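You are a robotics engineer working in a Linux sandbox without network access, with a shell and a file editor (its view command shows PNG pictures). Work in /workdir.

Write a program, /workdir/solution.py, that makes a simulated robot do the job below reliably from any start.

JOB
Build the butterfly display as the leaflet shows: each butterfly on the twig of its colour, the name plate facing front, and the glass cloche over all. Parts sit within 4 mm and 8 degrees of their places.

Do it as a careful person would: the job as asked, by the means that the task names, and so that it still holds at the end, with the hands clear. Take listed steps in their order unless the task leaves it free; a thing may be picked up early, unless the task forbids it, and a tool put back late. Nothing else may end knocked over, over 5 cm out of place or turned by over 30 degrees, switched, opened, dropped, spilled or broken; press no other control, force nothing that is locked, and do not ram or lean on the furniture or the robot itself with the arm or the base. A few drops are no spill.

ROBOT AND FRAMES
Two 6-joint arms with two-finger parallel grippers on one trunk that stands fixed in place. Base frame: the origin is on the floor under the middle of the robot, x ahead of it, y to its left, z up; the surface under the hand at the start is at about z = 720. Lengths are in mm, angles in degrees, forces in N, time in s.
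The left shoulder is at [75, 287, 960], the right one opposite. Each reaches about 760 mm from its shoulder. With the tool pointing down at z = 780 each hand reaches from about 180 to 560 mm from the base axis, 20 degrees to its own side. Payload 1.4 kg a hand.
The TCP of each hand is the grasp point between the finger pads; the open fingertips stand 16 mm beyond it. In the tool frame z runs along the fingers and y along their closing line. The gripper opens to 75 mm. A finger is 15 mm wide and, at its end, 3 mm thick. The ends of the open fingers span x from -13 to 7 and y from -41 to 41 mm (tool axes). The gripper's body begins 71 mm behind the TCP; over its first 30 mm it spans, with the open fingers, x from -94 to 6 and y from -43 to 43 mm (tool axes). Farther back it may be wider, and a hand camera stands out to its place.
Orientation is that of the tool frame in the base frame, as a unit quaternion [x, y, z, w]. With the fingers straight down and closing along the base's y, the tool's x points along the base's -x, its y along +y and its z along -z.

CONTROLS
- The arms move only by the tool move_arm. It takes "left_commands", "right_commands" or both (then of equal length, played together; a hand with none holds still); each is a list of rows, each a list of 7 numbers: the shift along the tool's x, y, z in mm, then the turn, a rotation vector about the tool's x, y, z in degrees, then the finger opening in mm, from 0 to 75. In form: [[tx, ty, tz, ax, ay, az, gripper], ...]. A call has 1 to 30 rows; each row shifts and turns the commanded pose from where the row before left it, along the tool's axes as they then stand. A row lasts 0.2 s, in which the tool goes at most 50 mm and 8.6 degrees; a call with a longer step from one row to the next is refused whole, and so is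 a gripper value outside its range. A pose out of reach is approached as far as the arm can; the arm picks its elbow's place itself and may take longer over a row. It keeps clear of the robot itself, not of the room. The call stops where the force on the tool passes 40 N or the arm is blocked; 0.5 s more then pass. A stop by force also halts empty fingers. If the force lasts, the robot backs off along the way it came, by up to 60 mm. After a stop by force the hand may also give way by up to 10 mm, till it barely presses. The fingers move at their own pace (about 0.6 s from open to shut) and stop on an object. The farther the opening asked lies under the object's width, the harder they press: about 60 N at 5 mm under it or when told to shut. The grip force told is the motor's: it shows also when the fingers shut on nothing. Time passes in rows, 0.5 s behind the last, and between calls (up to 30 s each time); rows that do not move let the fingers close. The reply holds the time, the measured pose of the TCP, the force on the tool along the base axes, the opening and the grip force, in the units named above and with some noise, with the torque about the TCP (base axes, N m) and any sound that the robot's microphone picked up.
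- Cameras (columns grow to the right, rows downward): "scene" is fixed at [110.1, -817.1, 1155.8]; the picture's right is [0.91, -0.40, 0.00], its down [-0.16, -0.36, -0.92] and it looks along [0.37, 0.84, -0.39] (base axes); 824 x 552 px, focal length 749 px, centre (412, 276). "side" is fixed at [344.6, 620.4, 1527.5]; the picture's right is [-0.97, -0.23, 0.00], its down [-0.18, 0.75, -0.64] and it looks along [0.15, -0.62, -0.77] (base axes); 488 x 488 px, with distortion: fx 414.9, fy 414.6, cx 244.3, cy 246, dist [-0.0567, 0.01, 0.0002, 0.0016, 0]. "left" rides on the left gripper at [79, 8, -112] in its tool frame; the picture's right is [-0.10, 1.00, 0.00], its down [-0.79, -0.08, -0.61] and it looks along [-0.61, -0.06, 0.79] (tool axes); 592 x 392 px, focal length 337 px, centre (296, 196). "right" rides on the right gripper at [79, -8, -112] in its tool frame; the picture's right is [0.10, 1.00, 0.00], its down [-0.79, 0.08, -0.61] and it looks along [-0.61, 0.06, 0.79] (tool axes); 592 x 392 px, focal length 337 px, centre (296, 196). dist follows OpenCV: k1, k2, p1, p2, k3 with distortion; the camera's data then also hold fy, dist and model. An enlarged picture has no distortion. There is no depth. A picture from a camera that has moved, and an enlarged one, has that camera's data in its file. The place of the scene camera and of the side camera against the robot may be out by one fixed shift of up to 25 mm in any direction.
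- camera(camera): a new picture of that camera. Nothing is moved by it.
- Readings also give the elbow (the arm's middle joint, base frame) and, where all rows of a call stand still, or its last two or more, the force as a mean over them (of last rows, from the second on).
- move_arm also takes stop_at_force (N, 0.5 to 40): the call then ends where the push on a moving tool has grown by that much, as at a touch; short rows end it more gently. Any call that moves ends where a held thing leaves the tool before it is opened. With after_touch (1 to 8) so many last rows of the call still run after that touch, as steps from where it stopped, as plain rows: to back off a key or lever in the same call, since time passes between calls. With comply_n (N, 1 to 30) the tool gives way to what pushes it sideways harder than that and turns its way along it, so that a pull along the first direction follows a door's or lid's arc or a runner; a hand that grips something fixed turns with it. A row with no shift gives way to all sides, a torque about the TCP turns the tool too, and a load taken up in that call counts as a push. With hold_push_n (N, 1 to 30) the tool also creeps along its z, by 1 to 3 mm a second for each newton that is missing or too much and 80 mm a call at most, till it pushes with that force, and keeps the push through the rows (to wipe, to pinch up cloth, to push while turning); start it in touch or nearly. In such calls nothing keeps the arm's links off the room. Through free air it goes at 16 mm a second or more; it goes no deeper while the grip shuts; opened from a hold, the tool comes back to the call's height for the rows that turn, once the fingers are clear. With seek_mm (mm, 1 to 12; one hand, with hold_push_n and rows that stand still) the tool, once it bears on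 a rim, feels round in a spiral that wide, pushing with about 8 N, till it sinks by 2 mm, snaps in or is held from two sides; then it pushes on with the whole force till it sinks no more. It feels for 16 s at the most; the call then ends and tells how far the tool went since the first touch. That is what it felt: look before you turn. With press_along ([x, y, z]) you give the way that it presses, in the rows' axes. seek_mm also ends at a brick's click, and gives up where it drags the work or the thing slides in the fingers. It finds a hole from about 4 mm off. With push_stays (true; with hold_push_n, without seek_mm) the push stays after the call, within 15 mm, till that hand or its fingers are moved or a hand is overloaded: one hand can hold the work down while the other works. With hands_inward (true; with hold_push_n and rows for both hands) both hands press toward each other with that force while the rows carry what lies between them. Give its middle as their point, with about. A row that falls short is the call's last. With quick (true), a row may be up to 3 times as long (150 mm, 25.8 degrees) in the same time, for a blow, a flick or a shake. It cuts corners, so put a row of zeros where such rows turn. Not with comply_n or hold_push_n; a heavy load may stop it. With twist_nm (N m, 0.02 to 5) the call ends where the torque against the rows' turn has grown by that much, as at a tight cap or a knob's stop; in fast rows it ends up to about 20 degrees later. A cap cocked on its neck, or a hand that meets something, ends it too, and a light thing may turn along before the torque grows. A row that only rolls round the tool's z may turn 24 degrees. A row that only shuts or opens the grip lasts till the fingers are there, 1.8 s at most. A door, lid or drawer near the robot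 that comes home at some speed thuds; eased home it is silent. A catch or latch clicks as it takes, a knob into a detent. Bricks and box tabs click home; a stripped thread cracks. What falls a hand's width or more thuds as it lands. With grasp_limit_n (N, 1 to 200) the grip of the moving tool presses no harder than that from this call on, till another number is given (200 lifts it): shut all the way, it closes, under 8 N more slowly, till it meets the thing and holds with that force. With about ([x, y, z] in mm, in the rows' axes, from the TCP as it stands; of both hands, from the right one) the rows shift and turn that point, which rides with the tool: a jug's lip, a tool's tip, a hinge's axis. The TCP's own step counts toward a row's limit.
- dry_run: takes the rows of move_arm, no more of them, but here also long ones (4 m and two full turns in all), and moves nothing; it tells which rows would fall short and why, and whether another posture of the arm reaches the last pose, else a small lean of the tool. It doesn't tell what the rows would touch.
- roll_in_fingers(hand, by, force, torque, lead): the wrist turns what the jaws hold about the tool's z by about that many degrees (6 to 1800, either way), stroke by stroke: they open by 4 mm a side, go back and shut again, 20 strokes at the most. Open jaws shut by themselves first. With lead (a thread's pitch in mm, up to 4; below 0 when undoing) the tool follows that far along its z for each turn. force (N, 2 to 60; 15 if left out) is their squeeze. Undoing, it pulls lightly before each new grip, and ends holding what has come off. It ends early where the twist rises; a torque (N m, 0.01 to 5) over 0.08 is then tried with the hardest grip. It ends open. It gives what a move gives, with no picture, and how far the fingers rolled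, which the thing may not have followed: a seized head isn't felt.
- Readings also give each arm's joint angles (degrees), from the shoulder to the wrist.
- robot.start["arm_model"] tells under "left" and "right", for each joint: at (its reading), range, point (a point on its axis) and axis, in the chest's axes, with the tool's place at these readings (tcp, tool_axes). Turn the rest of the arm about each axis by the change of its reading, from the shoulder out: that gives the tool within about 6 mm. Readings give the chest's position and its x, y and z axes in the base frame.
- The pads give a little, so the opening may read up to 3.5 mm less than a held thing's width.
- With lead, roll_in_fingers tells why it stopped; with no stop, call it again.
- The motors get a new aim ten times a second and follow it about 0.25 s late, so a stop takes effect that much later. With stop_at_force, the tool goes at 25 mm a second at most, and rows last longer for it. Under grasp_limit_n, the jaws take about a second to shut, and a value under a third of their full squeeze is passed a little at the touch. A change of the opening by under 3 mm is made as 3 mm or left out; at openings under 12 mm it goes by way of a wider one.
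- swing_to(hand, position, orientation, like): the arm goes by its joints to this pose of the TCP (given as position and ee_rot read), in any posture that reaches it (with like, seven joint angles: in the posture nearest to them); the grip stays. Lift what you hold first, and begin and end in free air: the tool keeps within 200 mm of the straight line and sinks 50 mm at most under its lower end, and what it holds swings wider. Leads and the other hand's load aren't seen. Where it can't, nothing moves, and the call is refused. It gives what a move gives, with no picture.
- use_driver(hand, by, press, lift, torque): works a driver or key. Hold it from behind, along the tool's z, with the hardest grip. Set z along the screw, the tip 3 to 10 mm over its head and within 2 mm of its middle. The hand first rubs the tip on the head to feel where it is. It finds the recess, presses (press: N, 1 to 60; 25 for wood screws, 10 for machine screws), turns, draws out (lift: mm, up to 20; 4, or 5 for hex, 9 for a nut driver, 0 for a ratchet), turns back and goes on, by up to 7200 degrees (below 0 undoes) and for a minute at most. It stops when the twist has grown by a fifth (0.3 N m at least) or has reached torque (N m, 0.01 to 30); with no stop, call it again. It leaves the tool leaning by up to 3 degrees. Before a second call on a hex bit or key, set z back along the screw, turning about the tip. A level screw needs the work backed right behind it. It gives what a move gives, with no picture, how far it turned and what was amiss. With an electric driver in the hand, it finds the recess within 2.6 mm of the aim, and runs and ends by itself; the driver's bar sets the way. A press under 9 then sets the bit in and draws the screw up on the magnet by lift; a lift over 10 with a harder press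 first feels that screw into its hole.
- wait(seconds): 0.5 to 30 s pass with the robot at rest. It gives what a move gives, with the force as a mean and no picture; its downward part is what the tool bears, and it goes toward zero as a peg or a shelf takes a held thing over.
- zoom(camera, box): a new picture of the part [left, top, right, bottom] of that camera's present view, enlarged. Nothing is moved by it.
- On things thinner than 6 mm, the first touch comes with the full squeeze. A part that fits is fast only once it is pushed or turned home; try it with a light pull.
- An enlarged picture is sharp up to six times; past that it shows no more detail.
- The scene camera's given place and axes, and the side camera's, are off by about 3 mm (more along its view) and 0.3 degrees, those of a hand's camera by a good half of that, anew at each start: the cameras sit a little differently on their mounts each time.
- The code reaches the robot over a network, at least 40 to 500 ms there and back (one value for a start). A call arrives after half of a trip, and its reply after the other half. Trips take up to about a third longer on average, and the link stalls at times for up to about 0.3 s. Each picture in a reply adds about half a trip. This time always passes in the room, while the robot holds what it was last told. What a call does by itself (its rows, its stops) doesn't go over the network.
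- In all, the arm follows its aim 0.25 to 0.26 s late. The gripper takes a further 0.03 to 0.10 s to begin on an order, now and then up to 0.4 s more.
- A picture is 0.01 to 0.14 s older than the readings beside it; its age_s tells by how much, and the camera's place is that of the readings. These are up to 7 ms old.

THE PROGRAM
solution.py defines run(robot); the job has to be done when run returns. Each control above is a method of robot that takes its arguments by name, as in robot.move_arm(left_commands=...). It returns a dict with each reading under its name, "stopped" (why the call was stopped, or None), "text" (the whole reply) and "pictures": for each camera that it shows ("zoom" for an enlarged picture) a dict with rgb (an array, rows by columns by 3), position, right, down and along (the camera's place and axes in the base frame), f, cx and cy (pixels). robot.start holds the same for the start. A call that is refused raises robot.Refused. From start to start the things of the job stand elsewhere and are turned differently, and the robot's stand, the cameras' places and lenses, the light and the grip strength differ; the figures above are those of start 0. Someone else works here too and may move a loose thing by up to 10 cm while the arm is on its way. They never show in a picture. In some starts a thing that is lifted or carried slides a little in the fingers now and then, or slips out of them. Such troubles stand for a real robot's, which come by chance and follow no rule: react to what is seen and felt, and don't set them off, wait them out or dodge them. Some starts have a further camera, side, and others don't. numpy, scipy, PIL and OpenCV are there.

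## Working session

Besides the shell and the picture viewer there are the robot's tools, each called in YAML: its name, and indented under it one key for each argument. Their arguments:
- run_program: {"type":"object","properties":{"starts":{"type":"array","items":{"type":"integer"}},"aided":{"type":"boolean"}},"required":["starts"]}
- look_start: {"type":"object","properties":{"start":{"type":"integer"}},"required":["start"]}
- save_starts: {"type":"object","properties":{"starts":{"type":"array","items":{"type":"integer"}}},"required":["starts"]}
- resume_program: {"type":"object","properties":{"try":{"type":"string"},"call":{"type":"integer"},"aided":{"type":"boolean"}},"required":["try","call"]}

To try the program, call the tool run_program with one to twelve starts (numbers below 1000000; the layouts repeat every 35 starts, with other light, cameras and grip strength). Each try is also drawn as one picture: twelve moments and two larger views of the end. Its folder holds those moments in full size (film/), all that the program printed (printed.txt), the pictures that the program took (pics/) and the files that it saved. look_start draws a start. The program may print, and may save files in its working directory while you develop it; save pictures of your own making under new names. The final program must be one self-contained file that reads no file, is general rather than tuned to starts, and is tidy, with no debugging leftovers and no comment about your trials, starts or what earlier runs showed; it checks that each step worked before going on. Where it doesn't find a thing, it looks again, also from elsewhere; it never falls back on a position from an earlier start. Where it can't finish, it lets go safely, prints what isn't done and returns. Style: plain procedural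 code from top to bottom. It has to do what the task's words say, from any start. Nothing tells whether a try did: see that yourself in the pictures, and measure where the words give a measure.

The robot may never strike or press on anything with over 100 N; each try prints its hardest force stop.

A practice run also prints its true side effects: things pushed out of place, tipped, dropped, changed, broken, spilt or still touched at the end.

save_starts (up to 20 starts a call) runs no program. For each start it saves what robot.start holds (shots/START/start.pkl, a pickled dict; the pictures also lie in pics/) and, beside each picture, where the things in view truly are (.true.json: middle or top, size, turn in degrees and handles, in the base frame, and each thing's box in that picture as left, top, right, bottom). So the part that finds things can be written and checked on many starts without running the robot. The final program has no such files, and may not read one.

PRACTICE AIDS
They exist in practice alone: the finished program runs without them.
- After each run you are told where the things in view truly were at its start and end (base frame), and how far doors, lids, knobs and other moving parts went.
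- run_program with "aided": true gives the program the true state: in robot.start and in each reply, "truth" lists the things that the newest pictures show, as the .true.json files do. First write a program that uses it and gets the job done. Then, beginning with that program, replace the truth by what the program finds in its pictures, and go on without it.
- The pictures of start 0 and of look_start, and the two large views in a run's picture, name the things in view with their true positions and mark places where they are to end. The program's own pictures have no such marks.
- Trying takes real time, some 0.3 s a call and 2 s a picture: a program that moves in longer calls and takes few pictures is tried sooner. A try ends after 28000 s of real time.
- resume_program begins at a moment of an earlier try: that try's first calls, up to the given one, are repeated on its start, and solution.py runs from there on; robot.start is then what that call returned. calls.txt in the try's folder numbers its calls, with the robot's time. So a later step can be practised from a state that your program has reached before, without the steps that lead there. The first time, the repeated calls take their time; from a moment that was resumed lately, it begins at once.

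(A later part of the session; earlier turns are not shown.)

```bash
cd /workdir && cat src/c_vision.py src/d_motion.py
```

```text
# ------------------------------------------------------------------ vision

# hue, half width of hue, least and most saturation, least and most brightness
COLOURS = {
    "moss": (76, 18, 0.40, 0.85, 0.15, 0.9), "green": (115, 22, 0.45, 1, 0.15, 1),
    "teal": (175, 20, 0.40, 1, 0.12, 1), "blue": (227, 16, 0.50, 1, 0.15, 1),
    "purple": (273, 18, 0.38, 1, 0.12, 1), "pink": (340, 14, 0.25, 0.62, 0.3, 1),
    "red": (4, 10, 0.64, 1, 0.15, 1), "orange": (25, 7, 0.74, 1, 0.33, 1),
    "yellow": (47, 8, 0.62, 1, 0.25, 1), "gold": (40, 6, 0.6, 0.9, 0.2, 0.85),
    "olive": (42, 10, 0.45, 0.8, 0.12, 0.6), "brown": (24, 5, 0.53, 0.88, 0.08, 0.48),
    "bark": (27, 7, 0.33, 0.62, 0.1, 0.55), "twig": (27, 7, 0.33, 0.62, 0.1, 0.55),
    "wood": (31, 6, 0.38, 0.7, 0.25, 1), "white": (30, 180, 0, 0.17, 0.35, 1),
    "stem": (35, 25, 0.08, 0.42, 0.2, 1), "pin": (30, 180, 0, 0.4, 0.1, 1),
    "shell": (43, 6, 0.62, 0.9, 0.25, 1), "mahogany": (16, 8, 0.4, 0.85, 0.08, 0.6),
    "wing": (30, 180, 0, 0.45, 0, 0.5), "scales": (23, 6, 0.4, 0.9, 0.03, 0.72),
    "black": (30, 180, 0, 1, 0, 0.2),
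}
MOSS_RGB, DIMMEST = np.array([0.37, 0.42, 0.215]), 0.04


def picture_from(shot, pose, point, balance, fingers, other_arm):
    """A picture with its camera's pose, its pixels per mm at a point and what blocks its view.

    The fingers' pieces are placed in the camera's frame, the other arm's in the table frame.
    """
    rgb = cv2.GaussianBlur(shot["rgb"].astype(np.float32), (0, 0), 0.8) * np.float32(balance / 255)
    return dict(log=np.log(rgb + DIMMEST), pose=pose, f=shot["f"], centre=np.array([shot["cx"], shot["cy"]]) - 0.5,
                scale=shot["f"] / norm(point - pose[:3, 3]), fingers=fingers, other_arm=other_arm, maps={})


def project(picture, points):
    local = (points - picture["pose"][:3, 3]) @ picture["pose"][:3, :3]
    return local[..., :2] / np.maximum(local[..., 2:], 1) * picture["f"] + picture["centre"]


def rays(picture, pixels):
    flat = (np.asarray(pixels) - picture["centre"]) / picture["f"]
    return unit(np.c_[flat, np.ones(len(flat))] @ picture["pose"][:3, :3].T)


def inside(picture, pixels, border=2):
    size = np.array(picture["log"].shape[1::-1])
    return ((pixels > border) & (pixels < size - 1 - border)).all(axis=-1)


def sample(image, pixels):
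    """The image's values at an array of rows by columns of pixel positions."""
    return cv2.remap(image, pixels.astype(np.float32), None, cv2.INTER_LINEAR,
                     borderMode=cv2.BORDER_REPLICATE)


def brush(picture, size):
    """A round kernel about size mm across."""
    return cv2.getStructuringElement(cv2.MORPH_ELLIPSE, (int(size * picture["scale"] / 2) * 2 + 3,) * 2)


def rim_lines(picture):
    """Thin lines that are greener than what lies beside them, as the edge of the glass is."""
    green = cv2.GaussianBlur(picture["log"][..., 1] - picture["log"][..., 0], (0, 0), 0.8)
    return np.tanh(np.maximum(cv2.morphologyEx(green, cv2.MORPH_TOPHAT, brush(picture, 7)) - 0.025, 0) / 0.08)


def mottled(picture, image):
    """The broad and mottled patches of an image, with their gaps filled."""
    shade, size = np.uint8(np.clip(picture["log"][..., 0] * 70 + 230, 0, 255)), len(brush(picture, 4))
    mottle = cv2.blur(np.float32(cv2.absdiff(shade, cv2.medianBlur(shade, size)).clip(0, 6)), (size, size))
    image = cv2.morphologyEx(image, cv2.MORPH_CLOSE, brush(picture, 0.6)) * np.clip(mottle - 1.3, 0, 1)
    return cv2.morphologyEx(image, cv2.MORPH_OPEN, brush(picture, 3))


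def colour_map(picture, colour, blur=0):
    """For each pixel, from 0 to 255, how well it matches a colour; the latest maps are kept."""
    maps = picture["maps"]
    if (colour, blur) in maps:
        image = maps.pop((colour, blur))
    elif blur:
        image = cv2.blur(colour_map(picture, colour), (2 * blur + 1, 2 * blur + 1))
    elif colour == "rim":
        image = np.uint8(255 * rim_lines(picture))
    else:
        hue, saturation, value = cv2.split(cv2.cvtColor(np.exp(picture["log"]) - DIMMEST, cv2.COLOR_RGB2HSV))
        middle, width, pale, deep, dark, bright = COLOURS[colour]
        misses = [(np.abs(wrap(hue - middle)) - width) / (0.5 * width), (pale - saturation) / 0.08,
                  (saturation - deep) / 0.08, (dark - value) / 0.07, (np.minimum(value, 1) - bright) / 0.12]
        image = np.clip(1 - np.max(misses, axis=0), 0, 1)
        image = np.uint8(255 * (mottled(picture, image) if colour == "scales" else image))
    if len(maps) > 18:
        del maps[next(iter(maps))]
    maps[colour, blur] = image
    return image


def likeness(picture, colour, pixels, blur=0):
    """From 0 to 1, how well the picture matches a colour at these pixels."""
    return sample(colour_map(picture, colour, blur), pixels) / 255


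def hidden(eye, points, blockers):
    """Which points cannot be seen from the eye because of (piece, pose) blockers."""
    blocked = np.zeros(len(points), bool)
    balls = np.array([pose @ piece["middle"] for piece, pose in blockers]).reshape(-1, 4)[:, :3] - eye
    sizes = np.array([piece["size"] for piece, _ in blockers])
    along = unit(points - eye) @ balls.T
    crossed = (norm(balls) ** 2 - along ** 2 < sizes ** 2) & (along - sizes < norm(points - eye)[:, None])
    for index in np.flatnonzero(crossed.any(axis=0)):
        (piece, pose), near = blockers[index], np.flatnonzero(crossed[:, index] & ~blocked)
        normals = piece["planes"][:, :3] @ pose[:3, :3].T
        offsets = piece["planes"][:, 3] + 0.25 - normals @ pose[:3, 3]
        start, end = points[near] @ normals.T + offsets, normals @ eye + offsets
        share = start / (start - end + 1e-9)
        enters = np.where(start > 0, np.where(end > 0, 2, share), 0).max(axis=1)
        leaves = np.where((start <= 0) & (end > 0), share, 1).min(axis=1)
        blocked[near] = enters < leaves
    return blocked


def unseen(picture, points, blockers):
    """Which points lie behind the blockers or the robot's hands in a picture."""
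    fingers = [(piece, picture["pose"] @ place) for piece, place in picture["fingers"]]
    return hidden(picture["pose"][:3, 3], points, [*blockers, *fingers, *picture["other_arm"]])


def outline(picture, name, pose, blockers):
    """The visible silhouette samples of a shape's pieces: place, tangent, outward, piece."""
    model, eye = SHAPES[name], picture["pose"][:3, 3]
    edges, owners = model["edges"], model["edges_owner"]
    view = apply(inv(pose), eye) - edges[:, :3]
    first, second = np.sum(edges[:, 6:9] * view, axis=1), np.sum(edges[:, 9:] * view, axis=1)
    keep = np.flatnonzero((first * second < 0) & np.isfinite(model["rough"][owners]))
    keep = keep[inside(picture, project(picture, apply(pose, edges[keep, :3])))]
    keep = keep[~unseen(picture, apply(pose, edges[keep, :3]), placed_pieces(name, pose) + blockers)]
    outward = edges[keep, 6:9] * np.abs(second[keep, None]) + edges[keep, 9:] * np.abs(first[keep, None])
    return edges[keep, :3], edges[keep, 3:6], unit(outward), owners[keep]


def find_edges(picture, points, tangents, outward, colours, reach):
    """Searches across each silhouette sample, reach mm each way, for the edge in the picture.

    Gives the normals of the planes through the eye and those edges, and their strengths.
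    """
    eye, pixels = picture["pose"][:3, 3], project(picture, points)
    across = np.cross(tangents, points - eye)
    across = unit(across * np.sign(np.sum(across * outward, axis=1))[:, None])
    normals = unit(project(picture, points + 0.05 * across) - pixels)
    spans = np.clip(reach * picture["f"] / norm(points - eye), 2, 40)[:, None]
    steps = np.arange(-int(spans.max()) - 4, int(spans.max()) + 5)
    line = pixels[:, None] + steps[:, None] * normals[:, None]
    profile = sample(picture["log"], line)
    change = profile[:, 4:-2] - profile[:, 2:-4]
    grey = change.mean(axis=2)
    contrast = np.hypot(grey, 1.5 * norm(change - grey[..., None]))
    strength = np.zeros_like(contrast)
    for colour in set(colours):
        rows = colours == colour
        if colour == "hole":
            contrast[rows] = np.maximum(grey[rows], 0)
            match = 1.0
        elif colour == "rim":
            contrast[rows] = likeness(picture, colour, line[rows], 1)[:, 3:-3] / 3
            match = 1.0
        elif colour == "knob":
            contrast[rows] = 2 * np.maximum(change[rows, :, 0] - change[rows, :, 1], 0)
            match = 1.0
        elif colour == "scales":
            like = likeness(picture, colour, line[rows], int(picture["scale"] / 2) + 1)
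            contrast[rows] = np.maximum(like[:, :-6] - like[:, 6:], 0) ** 2
            match = 1.0
        else:
            like = likeness(picture, colour, line[rows])
            match = (0.2 + 0.8 * np.maximum(like[:, :-6], like[:, 1:-5])) * (1 - 0.6 * like[:, 6:])
        strength[rows] = match * contrast[rows] / (contrast[rows] + 0.15)
    before, at, after = contrast[:, :-2], contrast[:, 1:-1], contrast[:, 2:]
    strength = strength[:, 1:-1] * ((at >= before) & (at > after))
    strength *= np.abs(steps[4:-4]) <= spans
    best = np.arange(len(points)), (strength * (1 - 0.4 * (steps[4:-4] / spans) ** 2)).argmax(axis=1)
    fine = (before - after)[best] / np.minimum(2 * (before - 2 * at + after)[best], -1e-6)
    found = pixels + (steps[4:-4][best[1]] + np.clip(fine, -0.5, 0.5))[:, None] * normals
    planes = unit(np.cross(rays(picture, found), tangents))
    return planes, strength[best] * inside(picture, found)


def moved(pose, step, centre):
    """The pose shifted and turned about a centre; step holds mm and degrees, table axes."""
    rotation = turn(step[..., 3:])
    return frame(rotation, centre - (rotation @ centre[..., None])[..., 0] + step[..., :3]) @ pose


def fit_edges(pictures, name, pose, doubt, blockers=(), reaches=(2.5, 1.5, 0.8, 0.6), slack=(0.7, 0.12)):
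    """Fits a thing's pose within its doubt, and the cameras' within their slack, to the edges seen.

    Doubt and slack are in mm and degrees. Gives the pose, the share of its outline
    that was found, the pictures with their new camera poses and the information matrix.
    """
    model, views = SHAPES[name], [dict(picture) for picture in pictures]
    prior = np.concatenate([np.repeat(each, 6 // len(each)) for each in [doubt] + [slack] * len(views)]) ** -2.0
    total = np.zeros(len(prior))
    for index, reach in enumerate(reaches):
        if index % 2 == 0:
            outlines = [outline(view, name, pose, list(blockers)) for view in views]
        found = {}
        for k, (view, (points, tangents, outward, owners)) in enumerate(zip(views, outlines), 1):
            if len(points) > 3:
                planes, strength = find_edges(view, apply(pose, points), tangents @ pose[:3, :3].T,
                                              outward @ pose[:3, :3].T, model["colours"][owners],
                                              reach + model["rough"][owners])
                found[k] = points, planes @ view["pose"][:3, :3], strength, model["rough"][owners]
        for _ in range(3):
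            centres = [apply(pose, model["middle"])] + [view["pose"][:3, 3] for view in views]
            matrix, vector, good, count = np.diag(prior), prior * total, 0, 10
            for k, (points, planes, strength, rough) in found.items():
                points, planes = apply(pose, points), planes @ views[k - 1]["pose"][:3, :3].T
                misses = np.sum(planes * (points - centres[k]), axis=1)
                grain = 0.2 + rough + 0.5 * norm(centres[0] - centres[k]) / views[k - 1]["f"]
                weights = strength / (1 + (misses / np.maximum(0.3 * reach, 0.6 * grain)) ** 2) / grain ** 2
                slopes = np.zeros((len(points), len(prior)))
                for mover, sign in ((0, 1), (k, -1)):
                    slopes[:, 6 * mover:6 * mover + 6] = sign * np.c_[
                        planes, np.radians(np.cross(points - centres[mover], planes))]
                matrix, vector = matrix + slopes.T * weights @ slopes, vector + slopes.T @ (weights * misses)
                good, count = good + np.sum((strength > 0.15) & (np.abs(misses) < 1.5 * grain)), count + len(points)
            steps = -np.linalg.solve(matrix, vector).reshape(-1, 6)
            total += steps.ravel()
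            pose = moved(pose, steps[0], centres[0])
            for view, step, centre in zip(views, steps[1:], centres[1:]):
                view["pose"] = moved(view["pose"], step, centre)
    return dict(pose=pose, support=good / count, pictures=views, information=matrix)


RANDOM = np.random.default_rng(0)
UNTELLING = (None, "hole", "pin", "twig", "wing", "knob")
FAINT = ("stem", "wood", "olive", "black")


def telling_spots(name):
    """Skin samples, about as many of each piece with a telling colour: place, normal, weight.

    An ornament also has spots round its body, which count against that colour.
    """
    model, chosen = SHAPES[name], []
    for index, piece in enumerate(model["pieces"]):
        if piece["colour"] not in UNTELLING:
            own = RANDOM.permutation(np.flatnonzero(model["skin_owner"] == index))
            chosen += list(own[:100 if index == 0 else 25 if piece["colour"] in FAINT else 50])
    spots, colours = np.c_[model["skin"][chosen], np.ones(len(chosen))], model["colours"][model["skin_owner"][chosen]]
    halo = spots[:100 * (name in RINGS)] * (1, 1, 1, 1, 1, 1, -1)
    halo[:, :3] += 2.5 * halo[:, 3:6]
    return np.r_[spots, halo], np.r_[colours, colours[:len(halo)]]


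SPOTS = {name: telling_spots(name) for name in SHAPES}
SPOTS["cloche"] = np.c_[ring(81.75, 0.5, sides=150), np.tile((0, 0, 1, 1), (150, 1))], np.full(150, "rim")


def spots_in_sight(picture, name, pose, blockers):
    """The spots that are in sight, and some beside the outline that count against a colour."""
    (spots, colours), eye = SPOTS[name], picture["pose"][:3, 3]
    seen = ~unseen(picture, apply(pose, spots[:, :3]), placed_pieces(name, pose) + blockers) & (spots[:, 6] > 0)
    points, _, outward, owners = outline(picture, name, pose, blockers)
    shades, view = SHAPES[name]["colours"][owners], unit(apply(inv(pose), eye) - points)
    outward = unit(outward - view * np.sum(outward * view, axis=1)[:, None])
    halo = RANDOM.permutation(np.flatnonzero(~np.isin(shades, [*UNTELLING[1:], "rim"])))[:seen.sum() // 3]
    return (np.r_[spots[seen], np.c_[points + 2 * outward, outward, -np.ones(len(view))][halo]],
            np.r_[colours[seen], shades[halo]])


def colour_tallies(pictures, spot_sets, poses, blur):
    """For each colour and pose, how many spots agree with the pictures and how many are seen."""
    tallies, axes = {}, np.swapaxes(poses[:, :3, :3], 1, 2)
    for picture, (spots, colours) in zip(pictures, spot_sets):
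        points = spots[:, :3] @ axes + poses[:, None, :3, 3]
        view, pixels = picture["pose"][:3, 3] - points, project(picture, points)
        facing = np.einsum("...i,...i", unit(view), spots[:, 3:6] @ axes)
        facing = np.where(spots[:, 6] > 0, 3 * facing, 2 - 5 * np.abs(facing))
        weights = spots[:, 6] * np.clip(facing, 0, 1) * inside(picture, pixels)
        size = int(blur * picture["f"] / norm(picture["pose"][:3, 3] - poses[0, :3, 3]))
        for colour in set(colours):
            rows = colours == colour
            agreed = likeness(picture, colour, pixels[:, rows], size) * weights[:, rows]
            counts = np.array([agreed, np.maximum(weights[:, rows], 0)]).sum(axis=2)
            tallies[colour] = tallies.get(colour, 0) + counts
    return tallies


def colour_scores(pictures, spot_sets, poses, blur):
    """For each pose, up to 1, how well the colours in the pictures agree with the spots."""
    agreed, seen = sum(colour_tallies(pictures, spot_sets, poses, blur).values(), np.zeros((2, len(poses))))
    return agreed / (seen + 8)


def search(pictures, name, seeds, doubt, blockers=None, rounds=7, count=400):
    """Improves poses by trial: copies the best ones with ever smaller random changes.

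    doubt gives the first changes in mm and degrees. With blockers the seeds lie
    close together, and only what is in sight at the first counts. Gives pose and score.
    """
    spot_sets = [SPOTS[name] if blockers is None else spots_in_sight(picture, name, seeds[0], blockers)
                 for picture in pictures]
    poses, spread = np.asarray(seeds), np.repeat(doubt, 6 // len(doubt))
    middle = np.r_[SHAPES[name]["middle"], 1]
    for index in range(rounds + 1):
        scores = colour_scores(pictures, spot_sets, poses, 2.0 if index < 4 else 0.7)
        if blockers is not None:
            strays = np.c_[((poses - seeds[0]) @ middle)[:, :3], turn_of(poses @ inv(seeds[0]))]
            scores -= 0.006 * norm(strays / spread) ** 2
        best = poses[np.argsort(-scores)[:count // 16]]
        parents = best[RANDOM.integers(len(best), size=count)]
        steps = RANDOM.normal(size=(count, 6)) * spread * 0.7 ** index
        poses = np.concatenate([best, moved(parents, steps, (parents @ middle)[:, :3])])
    return best[0], scores.max()


# ------------------------------------------------------------------ motion

REST = np.array([0.0, -8.0, 78.0, 70.0, 0.0, 0.0])
OPEN, ARMS_APART = 75.0, 30.0


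def reading_of(reply, hand):
    return frame(Rotation.from_quat(reply[hand + "_ee_rot"]).as_matrix(), reply[hand + "_position"])


def camera_of(shot):
    return frame(np.array([shot["right"], shot["down"], shot["along"]]).T, shot["position"])


def new_arm(start, hand):
    reading, shot = reading_of(start, hand), start["pictures"][hand]
    lens = inv(reading) @ camera_of(shot)
    return dict(hand=hand, command=reading, joints=joints_for(hand, reading), play=0.0,
                offsets=np.zeros(6), mount=shift(0, 0, -MOSS_HEIGHT), lens=lens, camera=lens,
                f=shot["f"], centre=np.array([shot["cx"], shot["cy"]]), balance=np.ones(3),
                size=np.array(shot["rgb"].shape[1::-1]), opening=OPEN, width=start[hand + "_width"],
                holds=None, held=None, drift=np.zeros(3), gripped=0.0, load=0.0)


def other_arm(cell, arm):
    return cell["arms"][OTHER[arm["hand"]]]


def tool_of(arm):
    return true_tool(arm, arm["joints"])


def held_pose(arm):
    return tool_of(arm) @ arm["held"]


def send(cell, arm, poses, speed=1.0, **options):
    """Commands a run of poses in the robot's frame; tells whether the call was stopped."""
    rows = []
    for pose in poses:
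        step = inv(arm["command"]) @ pose
        count = int(max(norm(step[:3, 3]) / 48, norm(turn_of(step)) / 8.3) / speed) + 1
        for index in range(count):
            row = inv(between(np.eye(4), step, index / count)) @ between(np.eye(4), step, (index + 1) / count)
            rows.append([*map(float, row[:3, 3]), *map(float, turn_of(row)), float(arm["opening"])])
        arm["command"] = pose
    for first in range(0, len(rows), 30):
        reply = cell["robot"].move_arm(**{arm["hand"] + "_commands": rows[first:first + 30]}, **options)
        for hand, each in cell["arms"].items():
            joints = joints_for(hand, reading_of(reply, hand))
            play = np.clip(each["play"] + each["joints"][0] - joints[0], -FIRST_JOINT_PLAY, FIRST_JOINT_PLAY)
            each.update(joints=joints, play=play, width=reply[hand + "_width"])
        if reply["stopped"]:
            break
    reading = reading_of(reply, arm["hand"])
    lag = inv(reading) @ arm["command"]
    if reply["stopped"] or norm(lag[:3, 3]) > 25 or norm(turn_of(lag)) > 5:
        arm["command"] = reading
    return bool(reply["stopped"])


def set_fingers(cell, arm, opening, **options):
    arm["opening"] = opening
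    send(cell, arm, [arm["command"]] * 2, **options)


def nudge(cell, arm, pose, share=1.0, speed=0.5, **options):
    """Moves straight by a share of the way from where the tool is to a pose."""
    joints = joints_for(arm["hand"], arm["command"]) + share * (motor_joints(arm, pose) - arm["joints"])
    if not joint_room(joints) > -3:
        raise Trouble("a pose is out of the %s arm's reach" % arm["hand"])
    return send(cell, arm, [links(arm["hand"], joints)[-1]], speed, **options)


def miss_of(arm, pose):
    """The way that the tool, or the foot of a part that it holds, has to go to a pose, and the angle."""
    tool, foot = tool_of(arm), arm["held"][:3, 3] if arm["holds"] else np.zeros(3)
    return apply(pose, foot) - apply(tool, foot), norm(turn_of(inv(tool) @ pose))


def approach(cell, arm, pose, share=1.0, speed=0.5):
    """Nudges the tool toward a pose; a turn too small for the wrist to make is left out."""
    way, angle = miss_of(arm, pose)
    nudge(cell, arm, pose if angle > 0.8 else shift(way) @ tool_of(arm), share, speed)


def settle(cell, arm, pose, within=0.8, tries=5):
    """Nudges the tool until the readings put it at a pose."""
    for index in range(tries):
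        way, angle = miss_of(arm, pose)
        if norm(way) < within and angle < within + 0.5:
            break
        approach(cell, arm, pose, 1.0 if index == 0 else 0.8)


def sheet(corner, across, up, spacing=14):
    """Points over a parallelogram."""
    u, v = (np.linspace(0, 1, int(norm(np.array(side)) / spacing) + 2) for side in (across, up))
    return (np.array(corner) + u[:, None, None] * np.array(across) + v[:, None] * np.array(up)).reshape(-1, 3)


BEAM = np.r_[sheet((160, -485, 825), (0, 970, 0), (0, 0, 70)), sheet((100, -485, 895), (0, 970, 0), (60, 0, 0))]
LEAFLET = sheet((172, -200, TABLE), (0, 800, 0), (120, 0, 280), 20)


def obstacles(cell, arm, without=(), other_at=None):
    """Points on all that this arm must not touch, highest first; each with a margin.

    The other arm counts as standing at the joint angles other_at, if they are given.
    """
    groups = [(apply(arm["mount"], BEAM), 12), (LEAFLET, 8)]
    for name, pose in cell["poses"].items():
        if name not in without:
            groups.append((apply(pose, SHAPES[name]["cloud"]), 4 if name == "cloche" else 0))
    if "cloche" not in cell["poses"] and not any(each["holds"] == "cloche" for each in cell["arms"].values()):
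        groups.append((sheet((-60, 180, 178), (230, 0, 0), (0, 340, 0)), 4))
    if other_at is not None:
        groups += [(apply(pose, piece["skin"][:, :3]), ARMS_APART)
                   for piece, pose in carried_pieces(other_arm(cell, arm), other_at)]
    cloud = np.concatenate([np.c_[points, np.full(len(points), margin)] for points, margin in groups])
    return cloud[np.argsort(-cloud[:, 2])].T.copy()


def carried_pieces(arm, joints):
    pieces = arm_pieces(arm, joints, max(arm["width"], arm["opening"]))
    if arm["holds"]:
        pieces.append((SHAPES[arm["holds"]]["hull"], true_tool(arm, joints) @ arm["held"]))
    return pieces


def floor_under(points):
    on_tray = (np.abs(points[..., 0] + 16) < 152) & (np.abs(points[..., 1] - 3) < 439)
    return np.where(on_tray, TRAY - 0.5, TABLE)


def clearance(pieces, cloud, enough, floor=True):
    """The least gap between (piece, pose) pairs and a cloud or the floor, up to enough."""
    least = enough
    for piece, pose in pieces:
        corners = apply(pose, piece["corners"])
        low, high = corners.min(axis=0) - enough - ARMS_APART, corners.max(axis=0) + enough + ARMS_APART
        if floor:
            least = min(least, (corners[:, 2] - floor_under(corners)).min())
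        near = cloud[:, np.searchsorted(-cloud[2], -high[2]):np.searchsorted(-cloud[2], -low[2])]
        near = near[:, (near[0] > low[0]) & (near[0] < high[0]) & (near[1] > low[1]) & (near[1] < high[1])]
        if near.size:
            local = (near[:3].T - pose[:3, 3]) @ pose[:3, :3]
            least = min(least, -(depth_in(piece, local) + near[3]).max())
    return least


def leg(arm, start, end, spacing):
    """Joint angles from start to end, so that no part of the hand moves farther between two."""
    count = int(np.abs(end - start) @ (8, 7, 6, 4, 3, 2) / spacing) + 2
    return np.linspace(start, end, count)


def route(arm, goal, cloud):
    """Corners of a way in joint angles that stays clear, lifted as far as it has to be."""
    start = arm["joints"]
    gaps = [clearance(carried_pieces(arm, joints), cloud, 14) - 1 for joints in (start, goal)]

    def is_clear(corners):
        for begin, end in zip(corners, corners[1:]):
            for joints in leg(arm, begin, end, 14):
                ramps = [gap + 0.02 * (np.abs(joints - near) @ (8, 7, 6, 4, 3, 2))
                         for gap, near in zip(gaps, (start, goal))]
                if joint_room(joints) < -2 or clearance(carried_pieces(arm, joints), cloud, 14) < min(13, *ramps):
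                    return False
        return True

    def lifted(joints, lift):
        return np.clip(joints + lift * np.array([0, -1, 0, 0.3, 0, 0]), JOINT_LOW + 1, JOINT_HIGH - 1)

    lifts = sorted(itertools.product((0, 6, 12, 20, 30), repeat=2), key=sum)
    ways = [[lifted(start, first), lifted(goal, last)] for first, last in lifts]
    ways += [[first, REST, last] for first, last in ways]
    ways += [[first, (first + last) / 2 + RANDOM.normal(size=6) * 18, last] for first, last in ways[:25] * 6]
    for way in ways:
        corners = [start] + [joints for joints in way if np.abs(joints - start).max() > 0
                             and np.abs(joints - goal).max() > 0] + [goal]
        if is_clear(corners):
            return corners
    return None


def stand_back(cell, arm):
    """Takes an empty hand to its resting place, if there is a way."""
    if not arm["holds"] and np.abs(arm["joints"] - REST).max() > 5:
        corners = route(arm, REST, obstacles(cell, arm, other_at=other_arm(cell, arm)["joints"]))
        if corners is not None:
            follow(cell, arm, corners)


def try_travel(cell, arm, goal):
    """Takes the arm to these joint angles, if there is a way; the other arm makes room."""
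    if joint_room(goal) < -2:
        return False
    other = other_arm(cell, arm)
    cloud = obstacles(cell, arm, other_at=other["joints"])
    crowded = clearance(carried_pieces(arm, goal), cloud[:, cloud[3] == ARMS_APART], 30, False) < 30
    corners = None if crowded and not other["holds"] else route(arm, goal, cloud)
    if corners is None and not other["holds"]:
        stand_back(cell, other)
        corners = route(arm, goal, obstacles(cell, arm, other_at=other["joints"]))
    if corners is not None:
        follow(cell, arm, corners)
    return corners is not None


def travel(cell, arm, goal):
    if not try_travel(cell, arm, goal):
        raise Trouble("there is no clear way for the %s arm" % arm["hand"])


def follow(cell, arm, corners):
    poses, speed = [], 0.5 if arm["load"] else 0.95
    for begin, end in zip(corners, corners[1:]):
        fine = links(arm["hand"], np.linspace(begin, end, 40))[-1]
        steps = inv(fine[:-1]) @ fine[1:]
        rows = np.cumsum(np.r_[0, np.maximum(norm(steps[:, :3, 3]) / 48, norm(turn_of(steps)) / 8.3)]) / speed
        count = int(rows[-1] * 1.03) + 1
        marks = np.r_[0.4, np.arange(1, count + 1) - 0.4, count, count] / count
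        shares = np.interp(np.sort(marks) * rows[-1], rows, np.linspace(0, 1, 40))
        poses += list(links(arm["hand"], begin + shares[:, None] * (end - begin))[-1])
    if send(cell, arm, poses[:-1]):
        raise Trouble("the %s arm was stopped on its way" % arm["hand"])
```

```bash
cd /workdir && cat src/e_looking.py src/f_finding.py
```

```text
# ----------------------------------------------------------------- looking

def photograph(cell, arm, point, radius):
    """A picture by this hand's camera, enlarged to a ball round a point."""
    local = apply(inv(tool_of(arm) @ arm["camera"]), point)
    half = np.clip(radius * arm["f"] / max(local[2], 1) / arm["size"][1], 1 / 12, 0.5) * arm["size"]
    middle = np.clip(arm["centre"] + arm["f"] * local[:2] / max(local[2], 1), half, arm["size"] - half)
    reply = cell["robot"].zoom(camera=arm["hand"], box=[*map(float, middle - half), *map(float, middle + half)])
    shot = reply["pictures"]["zoom"]
    joints = joints_for(arm["hand"], camera_of(shot) @ inv(arm["lens"]))
    fingers = [(piece, inv(arm["camera"]) @ place) for piece, place in hand_pieces(arm["width"])[:8]]
    other = other_arm(cell, arm)
    picture = picture_from(shot, true_tool(arm, joints) @ arm["camera"], point, arm["balance"], fingers,
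                           arm_pieces(other, other["joints"], other["width"]))
    return dict(picture, joints=joints, play=arm["play"])


def standing_pieces(cell, without=()):
    """The pieces of all things at rest that can hide something."""
    return [piece for name, pose in cell["poses"].items() if name not in without
            for piece in placed_pieces(name, pose)]


def viewpoints(arm, point, distances, pitches):
    """Reachable joint angles that show a point beyond the fingertips, with the camera's places."""
    yaw, pitch, distance = (grid.ravel() for grid in
                            np.meshgrid(np.arange(-120, 121, 12.0), pitches, distances))
    tools = pointing(yaw, pitch)
    cameras = tools @ arm["camera"]
    eyes = point - distance[:, None] * (cameras[:, :3, :3] @ unit(np.array([0, -0.3, 1])))
    tools[:, :3, 3] = eyes - cameras[:, :3, 3]
    joints = rough_joints(arm, tools)
    reachable = joint_room(joints) > 4
    return joints[reachable], eyes[reachable]


def go_to_best(cell, arm, joints, costs, gap=25):
    """Travels to the cheapest of these postures that is clear; tells whether there was one."""
    other = other_arm(cell, arm)
    cloud = obstacles(cell, arm, other_at=other["joints"] if other["holds"] else REST)
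    clear = (goal for goal in joints[np.argsort(costs)] if clearance(carried_pieces(arm, goal), cloud, gap) >= gap)
    return any(try_travel(cell, arm, goal) for goal in itertools.islice(clear, 8))


def look_at(cell, arm, point, radius, count, distances, side=np.zeros(3)):
    """Pictures of a ball round a point, from directions that differ well and lie toward a side."""
    pictures, other = [], other_arm(cell, arm)
    if norm(tool_of(other)[:2, 3] - point[:2]) < 300:
        stand_back(cell, other)
    joints, eyes = viewpoints(arm, point, distances, (-8, 4, 14, 24, 34))
    blind = hidden(point, eyes, [(piece, pose) for piece, pose in standing_pieces(cell)
                                 if depth_in(piece, apply(inv(pose), [point]))[0] < -3])
    for _ in range(count):
        costs = (np.abs(joints - arm["joints"]).max(axis=1) / 8 + norm(eyes - point) / 12 + 25 * blind
                 - 70 * np.minimum(unit(eyes - point) @ side, 0.6))
        for picture in pictures:
            apart = np.degrees(np.arccos(np.clip(unit(eyes - point) @ unit(picture["pose"][:3, 3] - point), -1, 1)))
            costs += np.maximum(40 - apart, 0) ** 2 / 20
        if not go_to_best(cell, arm, joints, costs):
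            raise Trouble("the %s hand finds no place to look from" % arm["hand"])
        pictures.append(photograph(cell, arm, point, radius))
    return pictures


def blobs(picture, colour, least):
    """Rays to the patches of a colour, largest first, with their areas in square radians."""
    mask = (colour_map(picture, colour, 1) > 127).astype(np.uint8)
    _, _, stats, middles = cv2.connectedComponentsWithStats(mask)
    areas = stats[1:, cv2.CC_STAT_AREA] / picture["f"] ** 2
    order = [index for index in np.argsort(-areas) if areas[index] > least]
    return rays(picture, middles[1:][order]), areas[order]


def sight_base(picture, guess, doubt):
    """The base's pose in one picture, with the weights of its six values; None if unsure."""
    for _ in range(3):
        pose = search([picture], "base", [guess], doubt, [])[0]
        turns = fit_edges([picture], "base", pose, (20, 10), reaches=(5, 4, 3, 2))["pose"] @ spin(2, np.arange(0, 360, 1.5))
        pose = turns[colour_scores([picture], [SPOTS["base"]], turns, 2).argmax()]
        fit = fit_edges([picture], "base", pose, (20, 10), reaches=(4, 3, 2.5, 1.5, 1, 0.7), slack=(0.4, 0.04))
        if fit["support"] > 0.72:
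            return fit["pose"], np.linalg.cholesky(inv(inv(fit["information"])[:6, :6])).T
    return None


def find_base(cell):
    """Looks over the table for the moss and makes the base's frame the table frame."""
    for point, hand in itertools.product(((490, -50, 0), (430, 100, 0), (520, -200, 0)), HANDS[::-1]):
        arm, point = cell["arms"][hand], np.array(point, float)
        joints, eyes = viewpoints(arm, point, (360, 390), (4, 16))
        travel(cell, arm, joints[np.abs(joints - REST).max(axis=1).argmin()])
        picture = photograph(cell, arm, point, 190)
        eye = picture["pose"][:3, 3]
        for ray in blobs(picture, "moss", 0.01)[0][:3]:
            middle = eye - ray * eye[2] / ray[2]
            sighting = sight_base(photograph(cell, arm, middle, 100), shift(middle), (12, 2))
            if sighting:
                base = shift(sighting[0][:2, 3].tolist() + [0]) @ spin(2, heading(sighting[0][:, 0]))
                for each in cell["arms"].values():
                    each["mount"] = inv(base) @ each["mount"]
                cell["poses"].update(base=np.eye(4), tray=np.eye(4))
                return
        travel(cell, arm, REST)
    raise Trouble("the base was not found")


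def calibrate(cell, arm):
    """Fits the arm's mounting, joint offsets and camera to pictures of the base."""
    start, values, sightings, used, greens = dict(arm), np.zeros(18), [], [], []
    doubts, middle = np.repeat([25, 2, 1.5, 1.5, 1.5, 0.2], 3), SHAPES["base"]["middle"]
    shoulder = shift(SHOULDER[arm["hand"]])

    def tuned(values):
        return dict(mount=start["mount"] @ shoulder @ twist(values[:6]) @ inv(shoulder),
                    offsets=values[6:12], camera=arm["lens"] @ twist(values[12:]))

    def residuals(values):
        joints, play, seen, weights = map(np.array, zip(*sightings))
        trial = dict(arm, play=play, **tuned(values))
        bases = true_tool(trial, joints) @ trial["camera"] @ seen
        errors = np.c_[bases[:, :3, :3] @ middle + bases[:, :3, 3] - middle, turn_of(bases)]
        return np.r_[(weights @ errors[..., None]).ravel(), values / doubts]

    while len(sightings) < 10:
        if len(used) > 18:
            raise Trouble("the %s camera does not see the base well" % arm["hand"])
        early = len(sightings) < 2
        joints, eyes = viewpoints(arm, np.zeros(3), (330, 400) if early else (250, 320, 400), (-8, 4, 16, 28, 38))
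        tips = true_tool(arm, joints)[:, 2, 3]
        costs = np.abs(joints - arm["joints"]).max(axis=1) / 8 + 1000 * (tips < (150 if early else 100))
        if used:
            costs -= np.min([norm((joints - each) * (2, 1, 1, 1, 1, 0.5)) for each in used], axis=0)
        go_to_best(cell, arm, joints, costs, 50 if early else 25)
        used.append(arm["joints"])
        picture = photograph(cell, arm, np.zeros(3), 130 if early else 95)
        sighting = sight_base(picture, np.eye(4), (15, 2) if len(sightings) < 3 else (5, 1))
        if sighting:
            sightings.append((picture["joints"], picture["play"], inv(picture["pose"]) @ sighting[0], sighting[1]))
            values = least_squares(residuals, values, 4, 2.5)
            arm.update(tuned(values))
            moss = project(picture, apply(sighting[0], ring(55, 0)))
            greens.append(np.exp(np.median(sample(picture["log"], moss[None])[0], axis=0)) - DIMMEST)
    arm["balance"] = MOSS_RGB / np.median(greens, axis=0)


# ----------------------------------------------------------------- finding

BUTTERFLIES = [colour + " butterfly" for colour in (*LOWER_SLEEVES, *UPPER_SLEEVES)]
KEY_COLOURS = {"lower branch": ("green", "blue", "orange"), "upper branch": ("purple", "teal", "pink"),
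               "toadstool": ("red",), "snail": ("shell",), "fir cone": ("scales",), "name plate": ("gold",),
               **{name: (name.split()[0], "brown") for name in BUTTERFLIES}}
LEFT_PLACES = [(60, 180), (-130, 190), (-140, 380), (-40, 480)]
RIGHT_PLACES = [(-110, -30), (0, -170), (-50, -330)]
ALL_PLACES = [(x, y) for x in (-150, 50) for y in range(-400, 501, 180)]
LIKELY, SURE = 0.38, 0.55
STANDING, TIGHT = (3, 3, 1, 0.1, 0.1, 0.1), (0.3, 0.04)
NEAR, FAR = (2.5, 1.5, 0.8, 0.6), (8, 6, 4, 2.5, 1.5, 0.8)
FRONT = np.array([-1.0, 0.0, 0.0])
HOLDERS = {"name plate": shift([(-140, 0, -31)]),
           **dict.fromkeys(BUTTERFLIES, shift([(*at, -31.4) for at in RACK_HOLES]))}
ATTITUDES = frame(Rotation.random(900, 0).as_matrix())
UPRIGHTS = spin(2, np.arange(0, 360, 10.0))
STABLE_TILTS = {"fir cone": (0, 90), "snail": (0, 90), "toadstool": (0, 76, 156)}


def attitudes_of(name):
    """Sets of attitudes in which a part may lie."""
    if name in STABLE_TILTS:
        return [turns @ spin(1, tilt) for tilt in STABLE_TILTS[name]
                for turns in np.split(UPRIGHTS, 3 if tilt == 90 else 1)]
    return [UPRIGHTS, ATTITUDES]


def plausibility(name, pose):
    """Below 1 for a pose in which a part would not rest by itself."""
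    unsteady = min(abs(tilt_of(pose) - tilt) for tilt in STABLE_TILTS.get(name, [tilt_of(pose)]))
    return np.interp(unsteady, (15, 35), (1, 0.75))


def middle_of(name, pose):
    return apply(pose, SHAPES[name]["middle"])


def in_sight(picture, points, blockers=()):
    seen = inside(picture, project(picture, points))
    seen[seen] = ~unseen(picture, points[seen], blockers)
    return seen


def height_over_floor(name, poses):
    corners = SHAPES[name]["hull"]["corners"] @ np.swapaxes(poses[..., :3, :3], -1, -2) + poses[..., None, :3, 3]
    return (corners[..., 2] - floor_under(corners)).min(axis=-1)


def is_free(point, known):
    """Whether a point lies clear of the known things."""
    return all(norm(apply(pose, SHAPES[name]["cloud"]) - point).min() > 6
               for name, pose in known.items() if name != "tray")


def glimpses(pictures, colour, size, known):
    """Points at which patches of a colour, about size mm across, line up in the pictures."""
    heights, lines = np.arange(-42, 150, 2.0), []
    alike = [(pose @ piece["middle"])[:3] for name, place in known.items()
             for piece, pose in placed_pieces(name, place) if piece["colour"] == colour]
    for picture in pictures:
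        eye = picture["pose"][:3, 3]
        for ray, area in zip(*blobs(picture, colour, (0.3 * size / eye[2]) ** 2)):
            explained = any(norm(np.cross(point - eye, ray)) < 7 for point in alike)
            if ray[2] < -0.3 and area < (2 * size / eye[2]) ** 2 and not explained:
                lines.append(eye + np.outer((heights - eye[2]) / ray[2], ray))
    if not lines:
        return []
    points = np.concatenate(lines[:300])
    agreed, count = np.zeros(len(points)), np.full(len(points), 1.0)
    for picture in pictures:
        pixels, seen = project(picture, points)[None], in_sight(picture, points)
        blur = int(0.25 * size * picture["f"] / picture["pose"][2, 3])
        near, wide = (likeness(picture, colour, pixels, each)[0] for each in (blur, 6 * blur + 3))
        agreed, count = agreed + seen * (near - wide), count + seen
    scores = (agreed / count * (np.abs(points[:, 0] + 10) < 280) * (np.abs(points[:, 1]) < 650)
              * ((points[:, 2] < 45) | (norm(points[:, :2]) < 110)))
    chosen = []
    for index in np.argsort(-scores)[:1500]:
        point = points[index]
        if scores[index] > 0.1 and len(chosen) < 6 and all(norm(point - each) > size for each in chosen):
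            if is_free(point, known):
                chosen.append(point)
    return chosen


def wing_colour(pictures, name, pose, spot_sets):
    """The colour that most of a butterfly's wing spots show, if any shows clearly."""
    wings = [spots[(colours == name.split()[0]) & (spots[:, 6] > 0)] for spots, colours in spot_sets]
    votes = {colour: colour_scores(pictures, [(spots, np.full(len(spots), colour)) for spots in wings],
                                   pose[None], 0.5)[0] for colour in (*LOWER_SLEEVES, *UPPER_SLEEVES)}
    return max(votes, key=votes.get) if max(votes.values()) > 0.3 else None


def rating_of(name, fit, blockers):
    """From 0 to 1, how well the pictures bear out a fitted part's outline and each of its colours."""
    pictures, pose = fit["pictures"], fit["pose"]
    spot_sets = [spots_in_sight(picture, name, pose, blockers) for picture in pictures]
    shares = [(max(agreed[0], 0) + 3) / (seen[0] + 5)
              for colour, (agreed, seen) in colour_tallies(pictures, spot_sets, pose[None], 0.5).items()
              if colour not in FAINT] or [0.6]
    rating = np.sqrt(np.exp(np.mean(np.log(shares))) * fit["support"])
    if name in BUTTERFLIES:
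        rating *= {name.split()[0]: 1, None: 0.75}.get(wing_colour(pictures, name, pose, spot_sets), 0.4)
    return rating


def match(cell, pictures, name, pose, doubt, slack=(0.9, 0.15)):
    """Fits a part near a pose to the pictures; gives its pose and a rating from 0 to 1."""
    blockers = standing_pieces(cell, [name])
    fits = [fit_edges(pictures, name, start, doubt, blockers, slack=slack)
            for start in (pose, search(pictures, name, [pose], doubt, blockers)[0])]
    return max(((fit["pose"], rating_of(name, fit, blockers)) for fit in fits), key=lambda guess: guess[1])


def note_move(cell, name, change):
    """Notes that a thing has moved, and with it all that is seated on it."""
    cell["poses"][name] = change @ cell["poses"][name]
    for part in cell["done"]:
        if SEATS[part][0] == name and part in cell["poses"]:
            note_move(cell, part, change)


def host_fit(pictures, host, pose, blockers, reaches=NEAR):
    """Fits the cameras to a host that stands at a pose; a branch may have turned in its socket."""
    return fit_edges(pictures, host, pose, (0.1, 0.1, 0.1, 0.3, 0.3, 2 if host in STANDS else 0.3),
                     blockers, reaches, (reaches[0] / 2, 0.15))


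def registered(cell, pictures, host, blockers=()):
    """The pictures with their cameras placed by a host that they show; None if they do not show it."""
    known, blockers = cell["poses"][host], standing_pieces(cell, [host]) + list(blockers)
    yaws, enough, fits = ((0, -4, 4, -8, 8), 0.5, []) if host in STANDS else ((0,), 0.35, [])
    for picture in pictures:
        best = dict(support=enough, pose=known, pictures=[picture])
        for reaches, yaw in itertools.product((NEAR, FAR), yaws):
            if best["support"] < 0.72:
                fit = host_fit([picture], host, known @ spin(2, yaw), blockers, reaches)
                fit["support"] -= 0.04 * (yaw != 0) + 0.12 * (reaches is FAR)
                best = max(best, fit, key=lambda each: each["support"])
        fits.append(best)
    best = max(fits, key=lambda each: each["support"])
    if best["support"] == enough:
        return None
    fit = host_fit([each["pictures"][0] for each in fits], host, best["pose"], blockers)
    if host in STANDS:
        note_move(cell, host, known @ spin(2, turn_of(inv(known) @ fit["pose"])[2]) @ inv(known))
    return [dict(view, pose=cell["poses"][host] @ inv(fit["pose"]) @ view["pose"]) for view in fit["pictures"]]


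def follow_leads(cell, pictures, name, leads):
    """The poses that (point, seed poses) leads come to, with their ratings, best first."""
    found = []
    for point, seeds in leads:
        views = [picture for picture in pictures if in_sight(picture, point[None])[0]]
        views = sorted(views, key=lambda view: norm(view["pose"][:3, 3] - point))[:4]
        if name in STABLE_TILTS and views and norm(point[:2]) > 110:
            way = unit(sum(unit(view["pose"][:3, 3] - point) for view in views))
            seeds = np.r_[seeds, shift(np.outer(-height_over_floor(name, seeds), way / way[2])) @ seeds]
        heights = height_over_floor(name, seeds)
        seeds = seeds[(heights > -8) & ((heights < 20) | (norm(point[:2]) < 110))]
        if len(seeds) and views:
            doubt = (2, 8) if len(seeds) > 1 else (1, 2)
            found.append((*search(views, name, seeds, doubt, rounds=5, count=160), views))
    found = sorted(found, key=lambda guess: -guess[1])[:5]
    found = [match(cell, views, name, pose, (2, 6)) for pose, _, views in found]
    return sorted(((pose, rating * plausibility(name, pose)) for pose, rating in found), key=lambda guess: -guess[1])


def guesses(cell, pictures, name):
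    """Poses that a part may have anywhere in these pictures, with their ratings, best first."""
    if name == "cloche":
        return [cloche_guess(cell, pictures)]
    found = follow_leads(cell, pictures, name, [(middle_of(name, pose), pose[None]) for pose in HOLDERS.get(name, ())])
    known = {other: pose for other, pose in cell["poses"].items() if other not in (name, "cloche")}
    for colour in KEY_COLOURS[name]:
        if found and found[0][1] > 0.68:
            break
        corners = np.concatenate([piece["corners"] for piece in SHAPES[name]["pieces"] if piece["colour"] == colour])
        key, size = (corners.min(axis=0) + corners.max(axis=0)) / 2, min(np.ptp(corners, axis=0).max(), 25)
        leads = [(point, shift(point) @ turns @ shift(-key))
                 for point in glimpses(pictures, colour, size, known) for turns in attitudes_of(name)]
        found += [guess for guess in follow_leads(cell, pictures, name, leads)
                  if is_free(middle_of(name, guess[0]), known)]
        found.sort(key=lambda guess: -guess[1])
    return found


def cloche_guess(cell, pictures):
    """The pose of the cloche upright on the tray, found by its rim, and its rating."""
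    places = shift(sheet((-150, 100, TRAY), (330, 0, 0), (0, 430, 0), 4))
    scores = colour_scores(pictures, [SPOTS["cloche"]] * len(pictures), places, 3)
    pose, _ = search(pictures, "cloche", places[np.argsort(-scores)[:25]], (2, 2, 0.5, 0, 0, 0))
    return match(cell, pictures, "cloche", pose, STANDING)


def nearer_arm(cell, point):
    return min(cell["arms"].values(), key=lambda arm: norm(apply(arm["mount"], SHOULDER[arm["hand"]]) - point))


def survey(cell, places, count, side=np.zeros(3)):
    """Wide pictures of these places on the table."""
    pictures = []
    for place in places:
        point = np.r_[place, -20.0]
        pictures += look_at(cell, nearer_arm(cell, point), point, 150, count, (340, 400), side)
    return pictures


def take_stock(cell):
    """Looks over the tray and notes where each part lies, or seems to."""
    pictures = survey(cell, LEFT_PLACES, 2)
    pose, rating = cloche_guess(cell, pictures)
    if rating > SURE - 0.1:
        cell["poses"]["cloche"] = pose
    pictures += survey(cell, RIGHT_PLACES, 2, FRONT)
    for name in sorted(KEY_COLOURS, key=lambda name: name in RINGS):
        for pose, rating in guesses(cell, pictures, name)[:1]:
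            if rating > LIKELY:
                cell["poses"][name] = pose


def inspect(cell, name, pose):
    """Looks closely at a place where a part should be; tells whether it is there."""
    point, host = middle_of(name, pose), SEATS[name][0]
    arm, side = nearer_arm(cell, point), pose[:3, :3] @ FRONT * (name in HOLDERS)
    if name == "cloche":
        pictures = look_at(cell, arm, pose[:3, 3], 105, 3, (300, 350, 400, 450))
    else:
        pictures = look_at(cell, arm, point, SHAPES[name]["radius"] + 25, 2 + (name in RINGS), (200, 250, 320),
                           -side if side[2] < -0.4 else side)
    near = host in cell["poses"] and norm(seat_of(cell, name)[:3, 3] - pose[:3, 3]) < 15
    if near:
        pictures = registered(cell, pictures, host, placed_pieces(name, pose)) or pictures
    pose, rating = match(cell, pictures, name, pose, STANDING if name == "cloche" and not near else (2, 5))
    if rating * plausibility(name, pose) < (SURE if near else 0.72):
        pose, rating = max([(pose, rating * plausibility(name, pose))] + guesses(cell, pictures, name),
                           key=lambda guess: guess[1])
    if name in RINGS and tilt_of(pose) < 22 and not near:
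        pose = moved(pose, np.r_[0, 0, 0, turn_of(swing(pose[:3, 2], UP))], middle_of(name, pose))
    sure = rating > SURE - 0.1 * (name == "cloche")
    if sure:
        cell["poses"][name] = pose
    return sure


def locate(cell, name):
    """Makes sure where a part lies: where it was last seen, else round there, else anywhere."""
    if name in cell["poses"]:
        last = cell["poses"].pop(name)
        cell["hints"][name] = middle_of(name, last)[:2]
        if inspect(cell, name, last):
            return
    hint = cell["hints"].get(name, (-40, -250 if name in HOLDERS else 300))
    for place in [hint] + sorted(ALL_PLACES, key=lambda place: norm(np.subtract(place, hint))):
        for pose, rating in guesses(cell, survey(cell, [place], 3), name)[:2]:
            if rating > LIKELY and inspect(cell, name, pose):
                return
    raise Trouble("it was not found")
```

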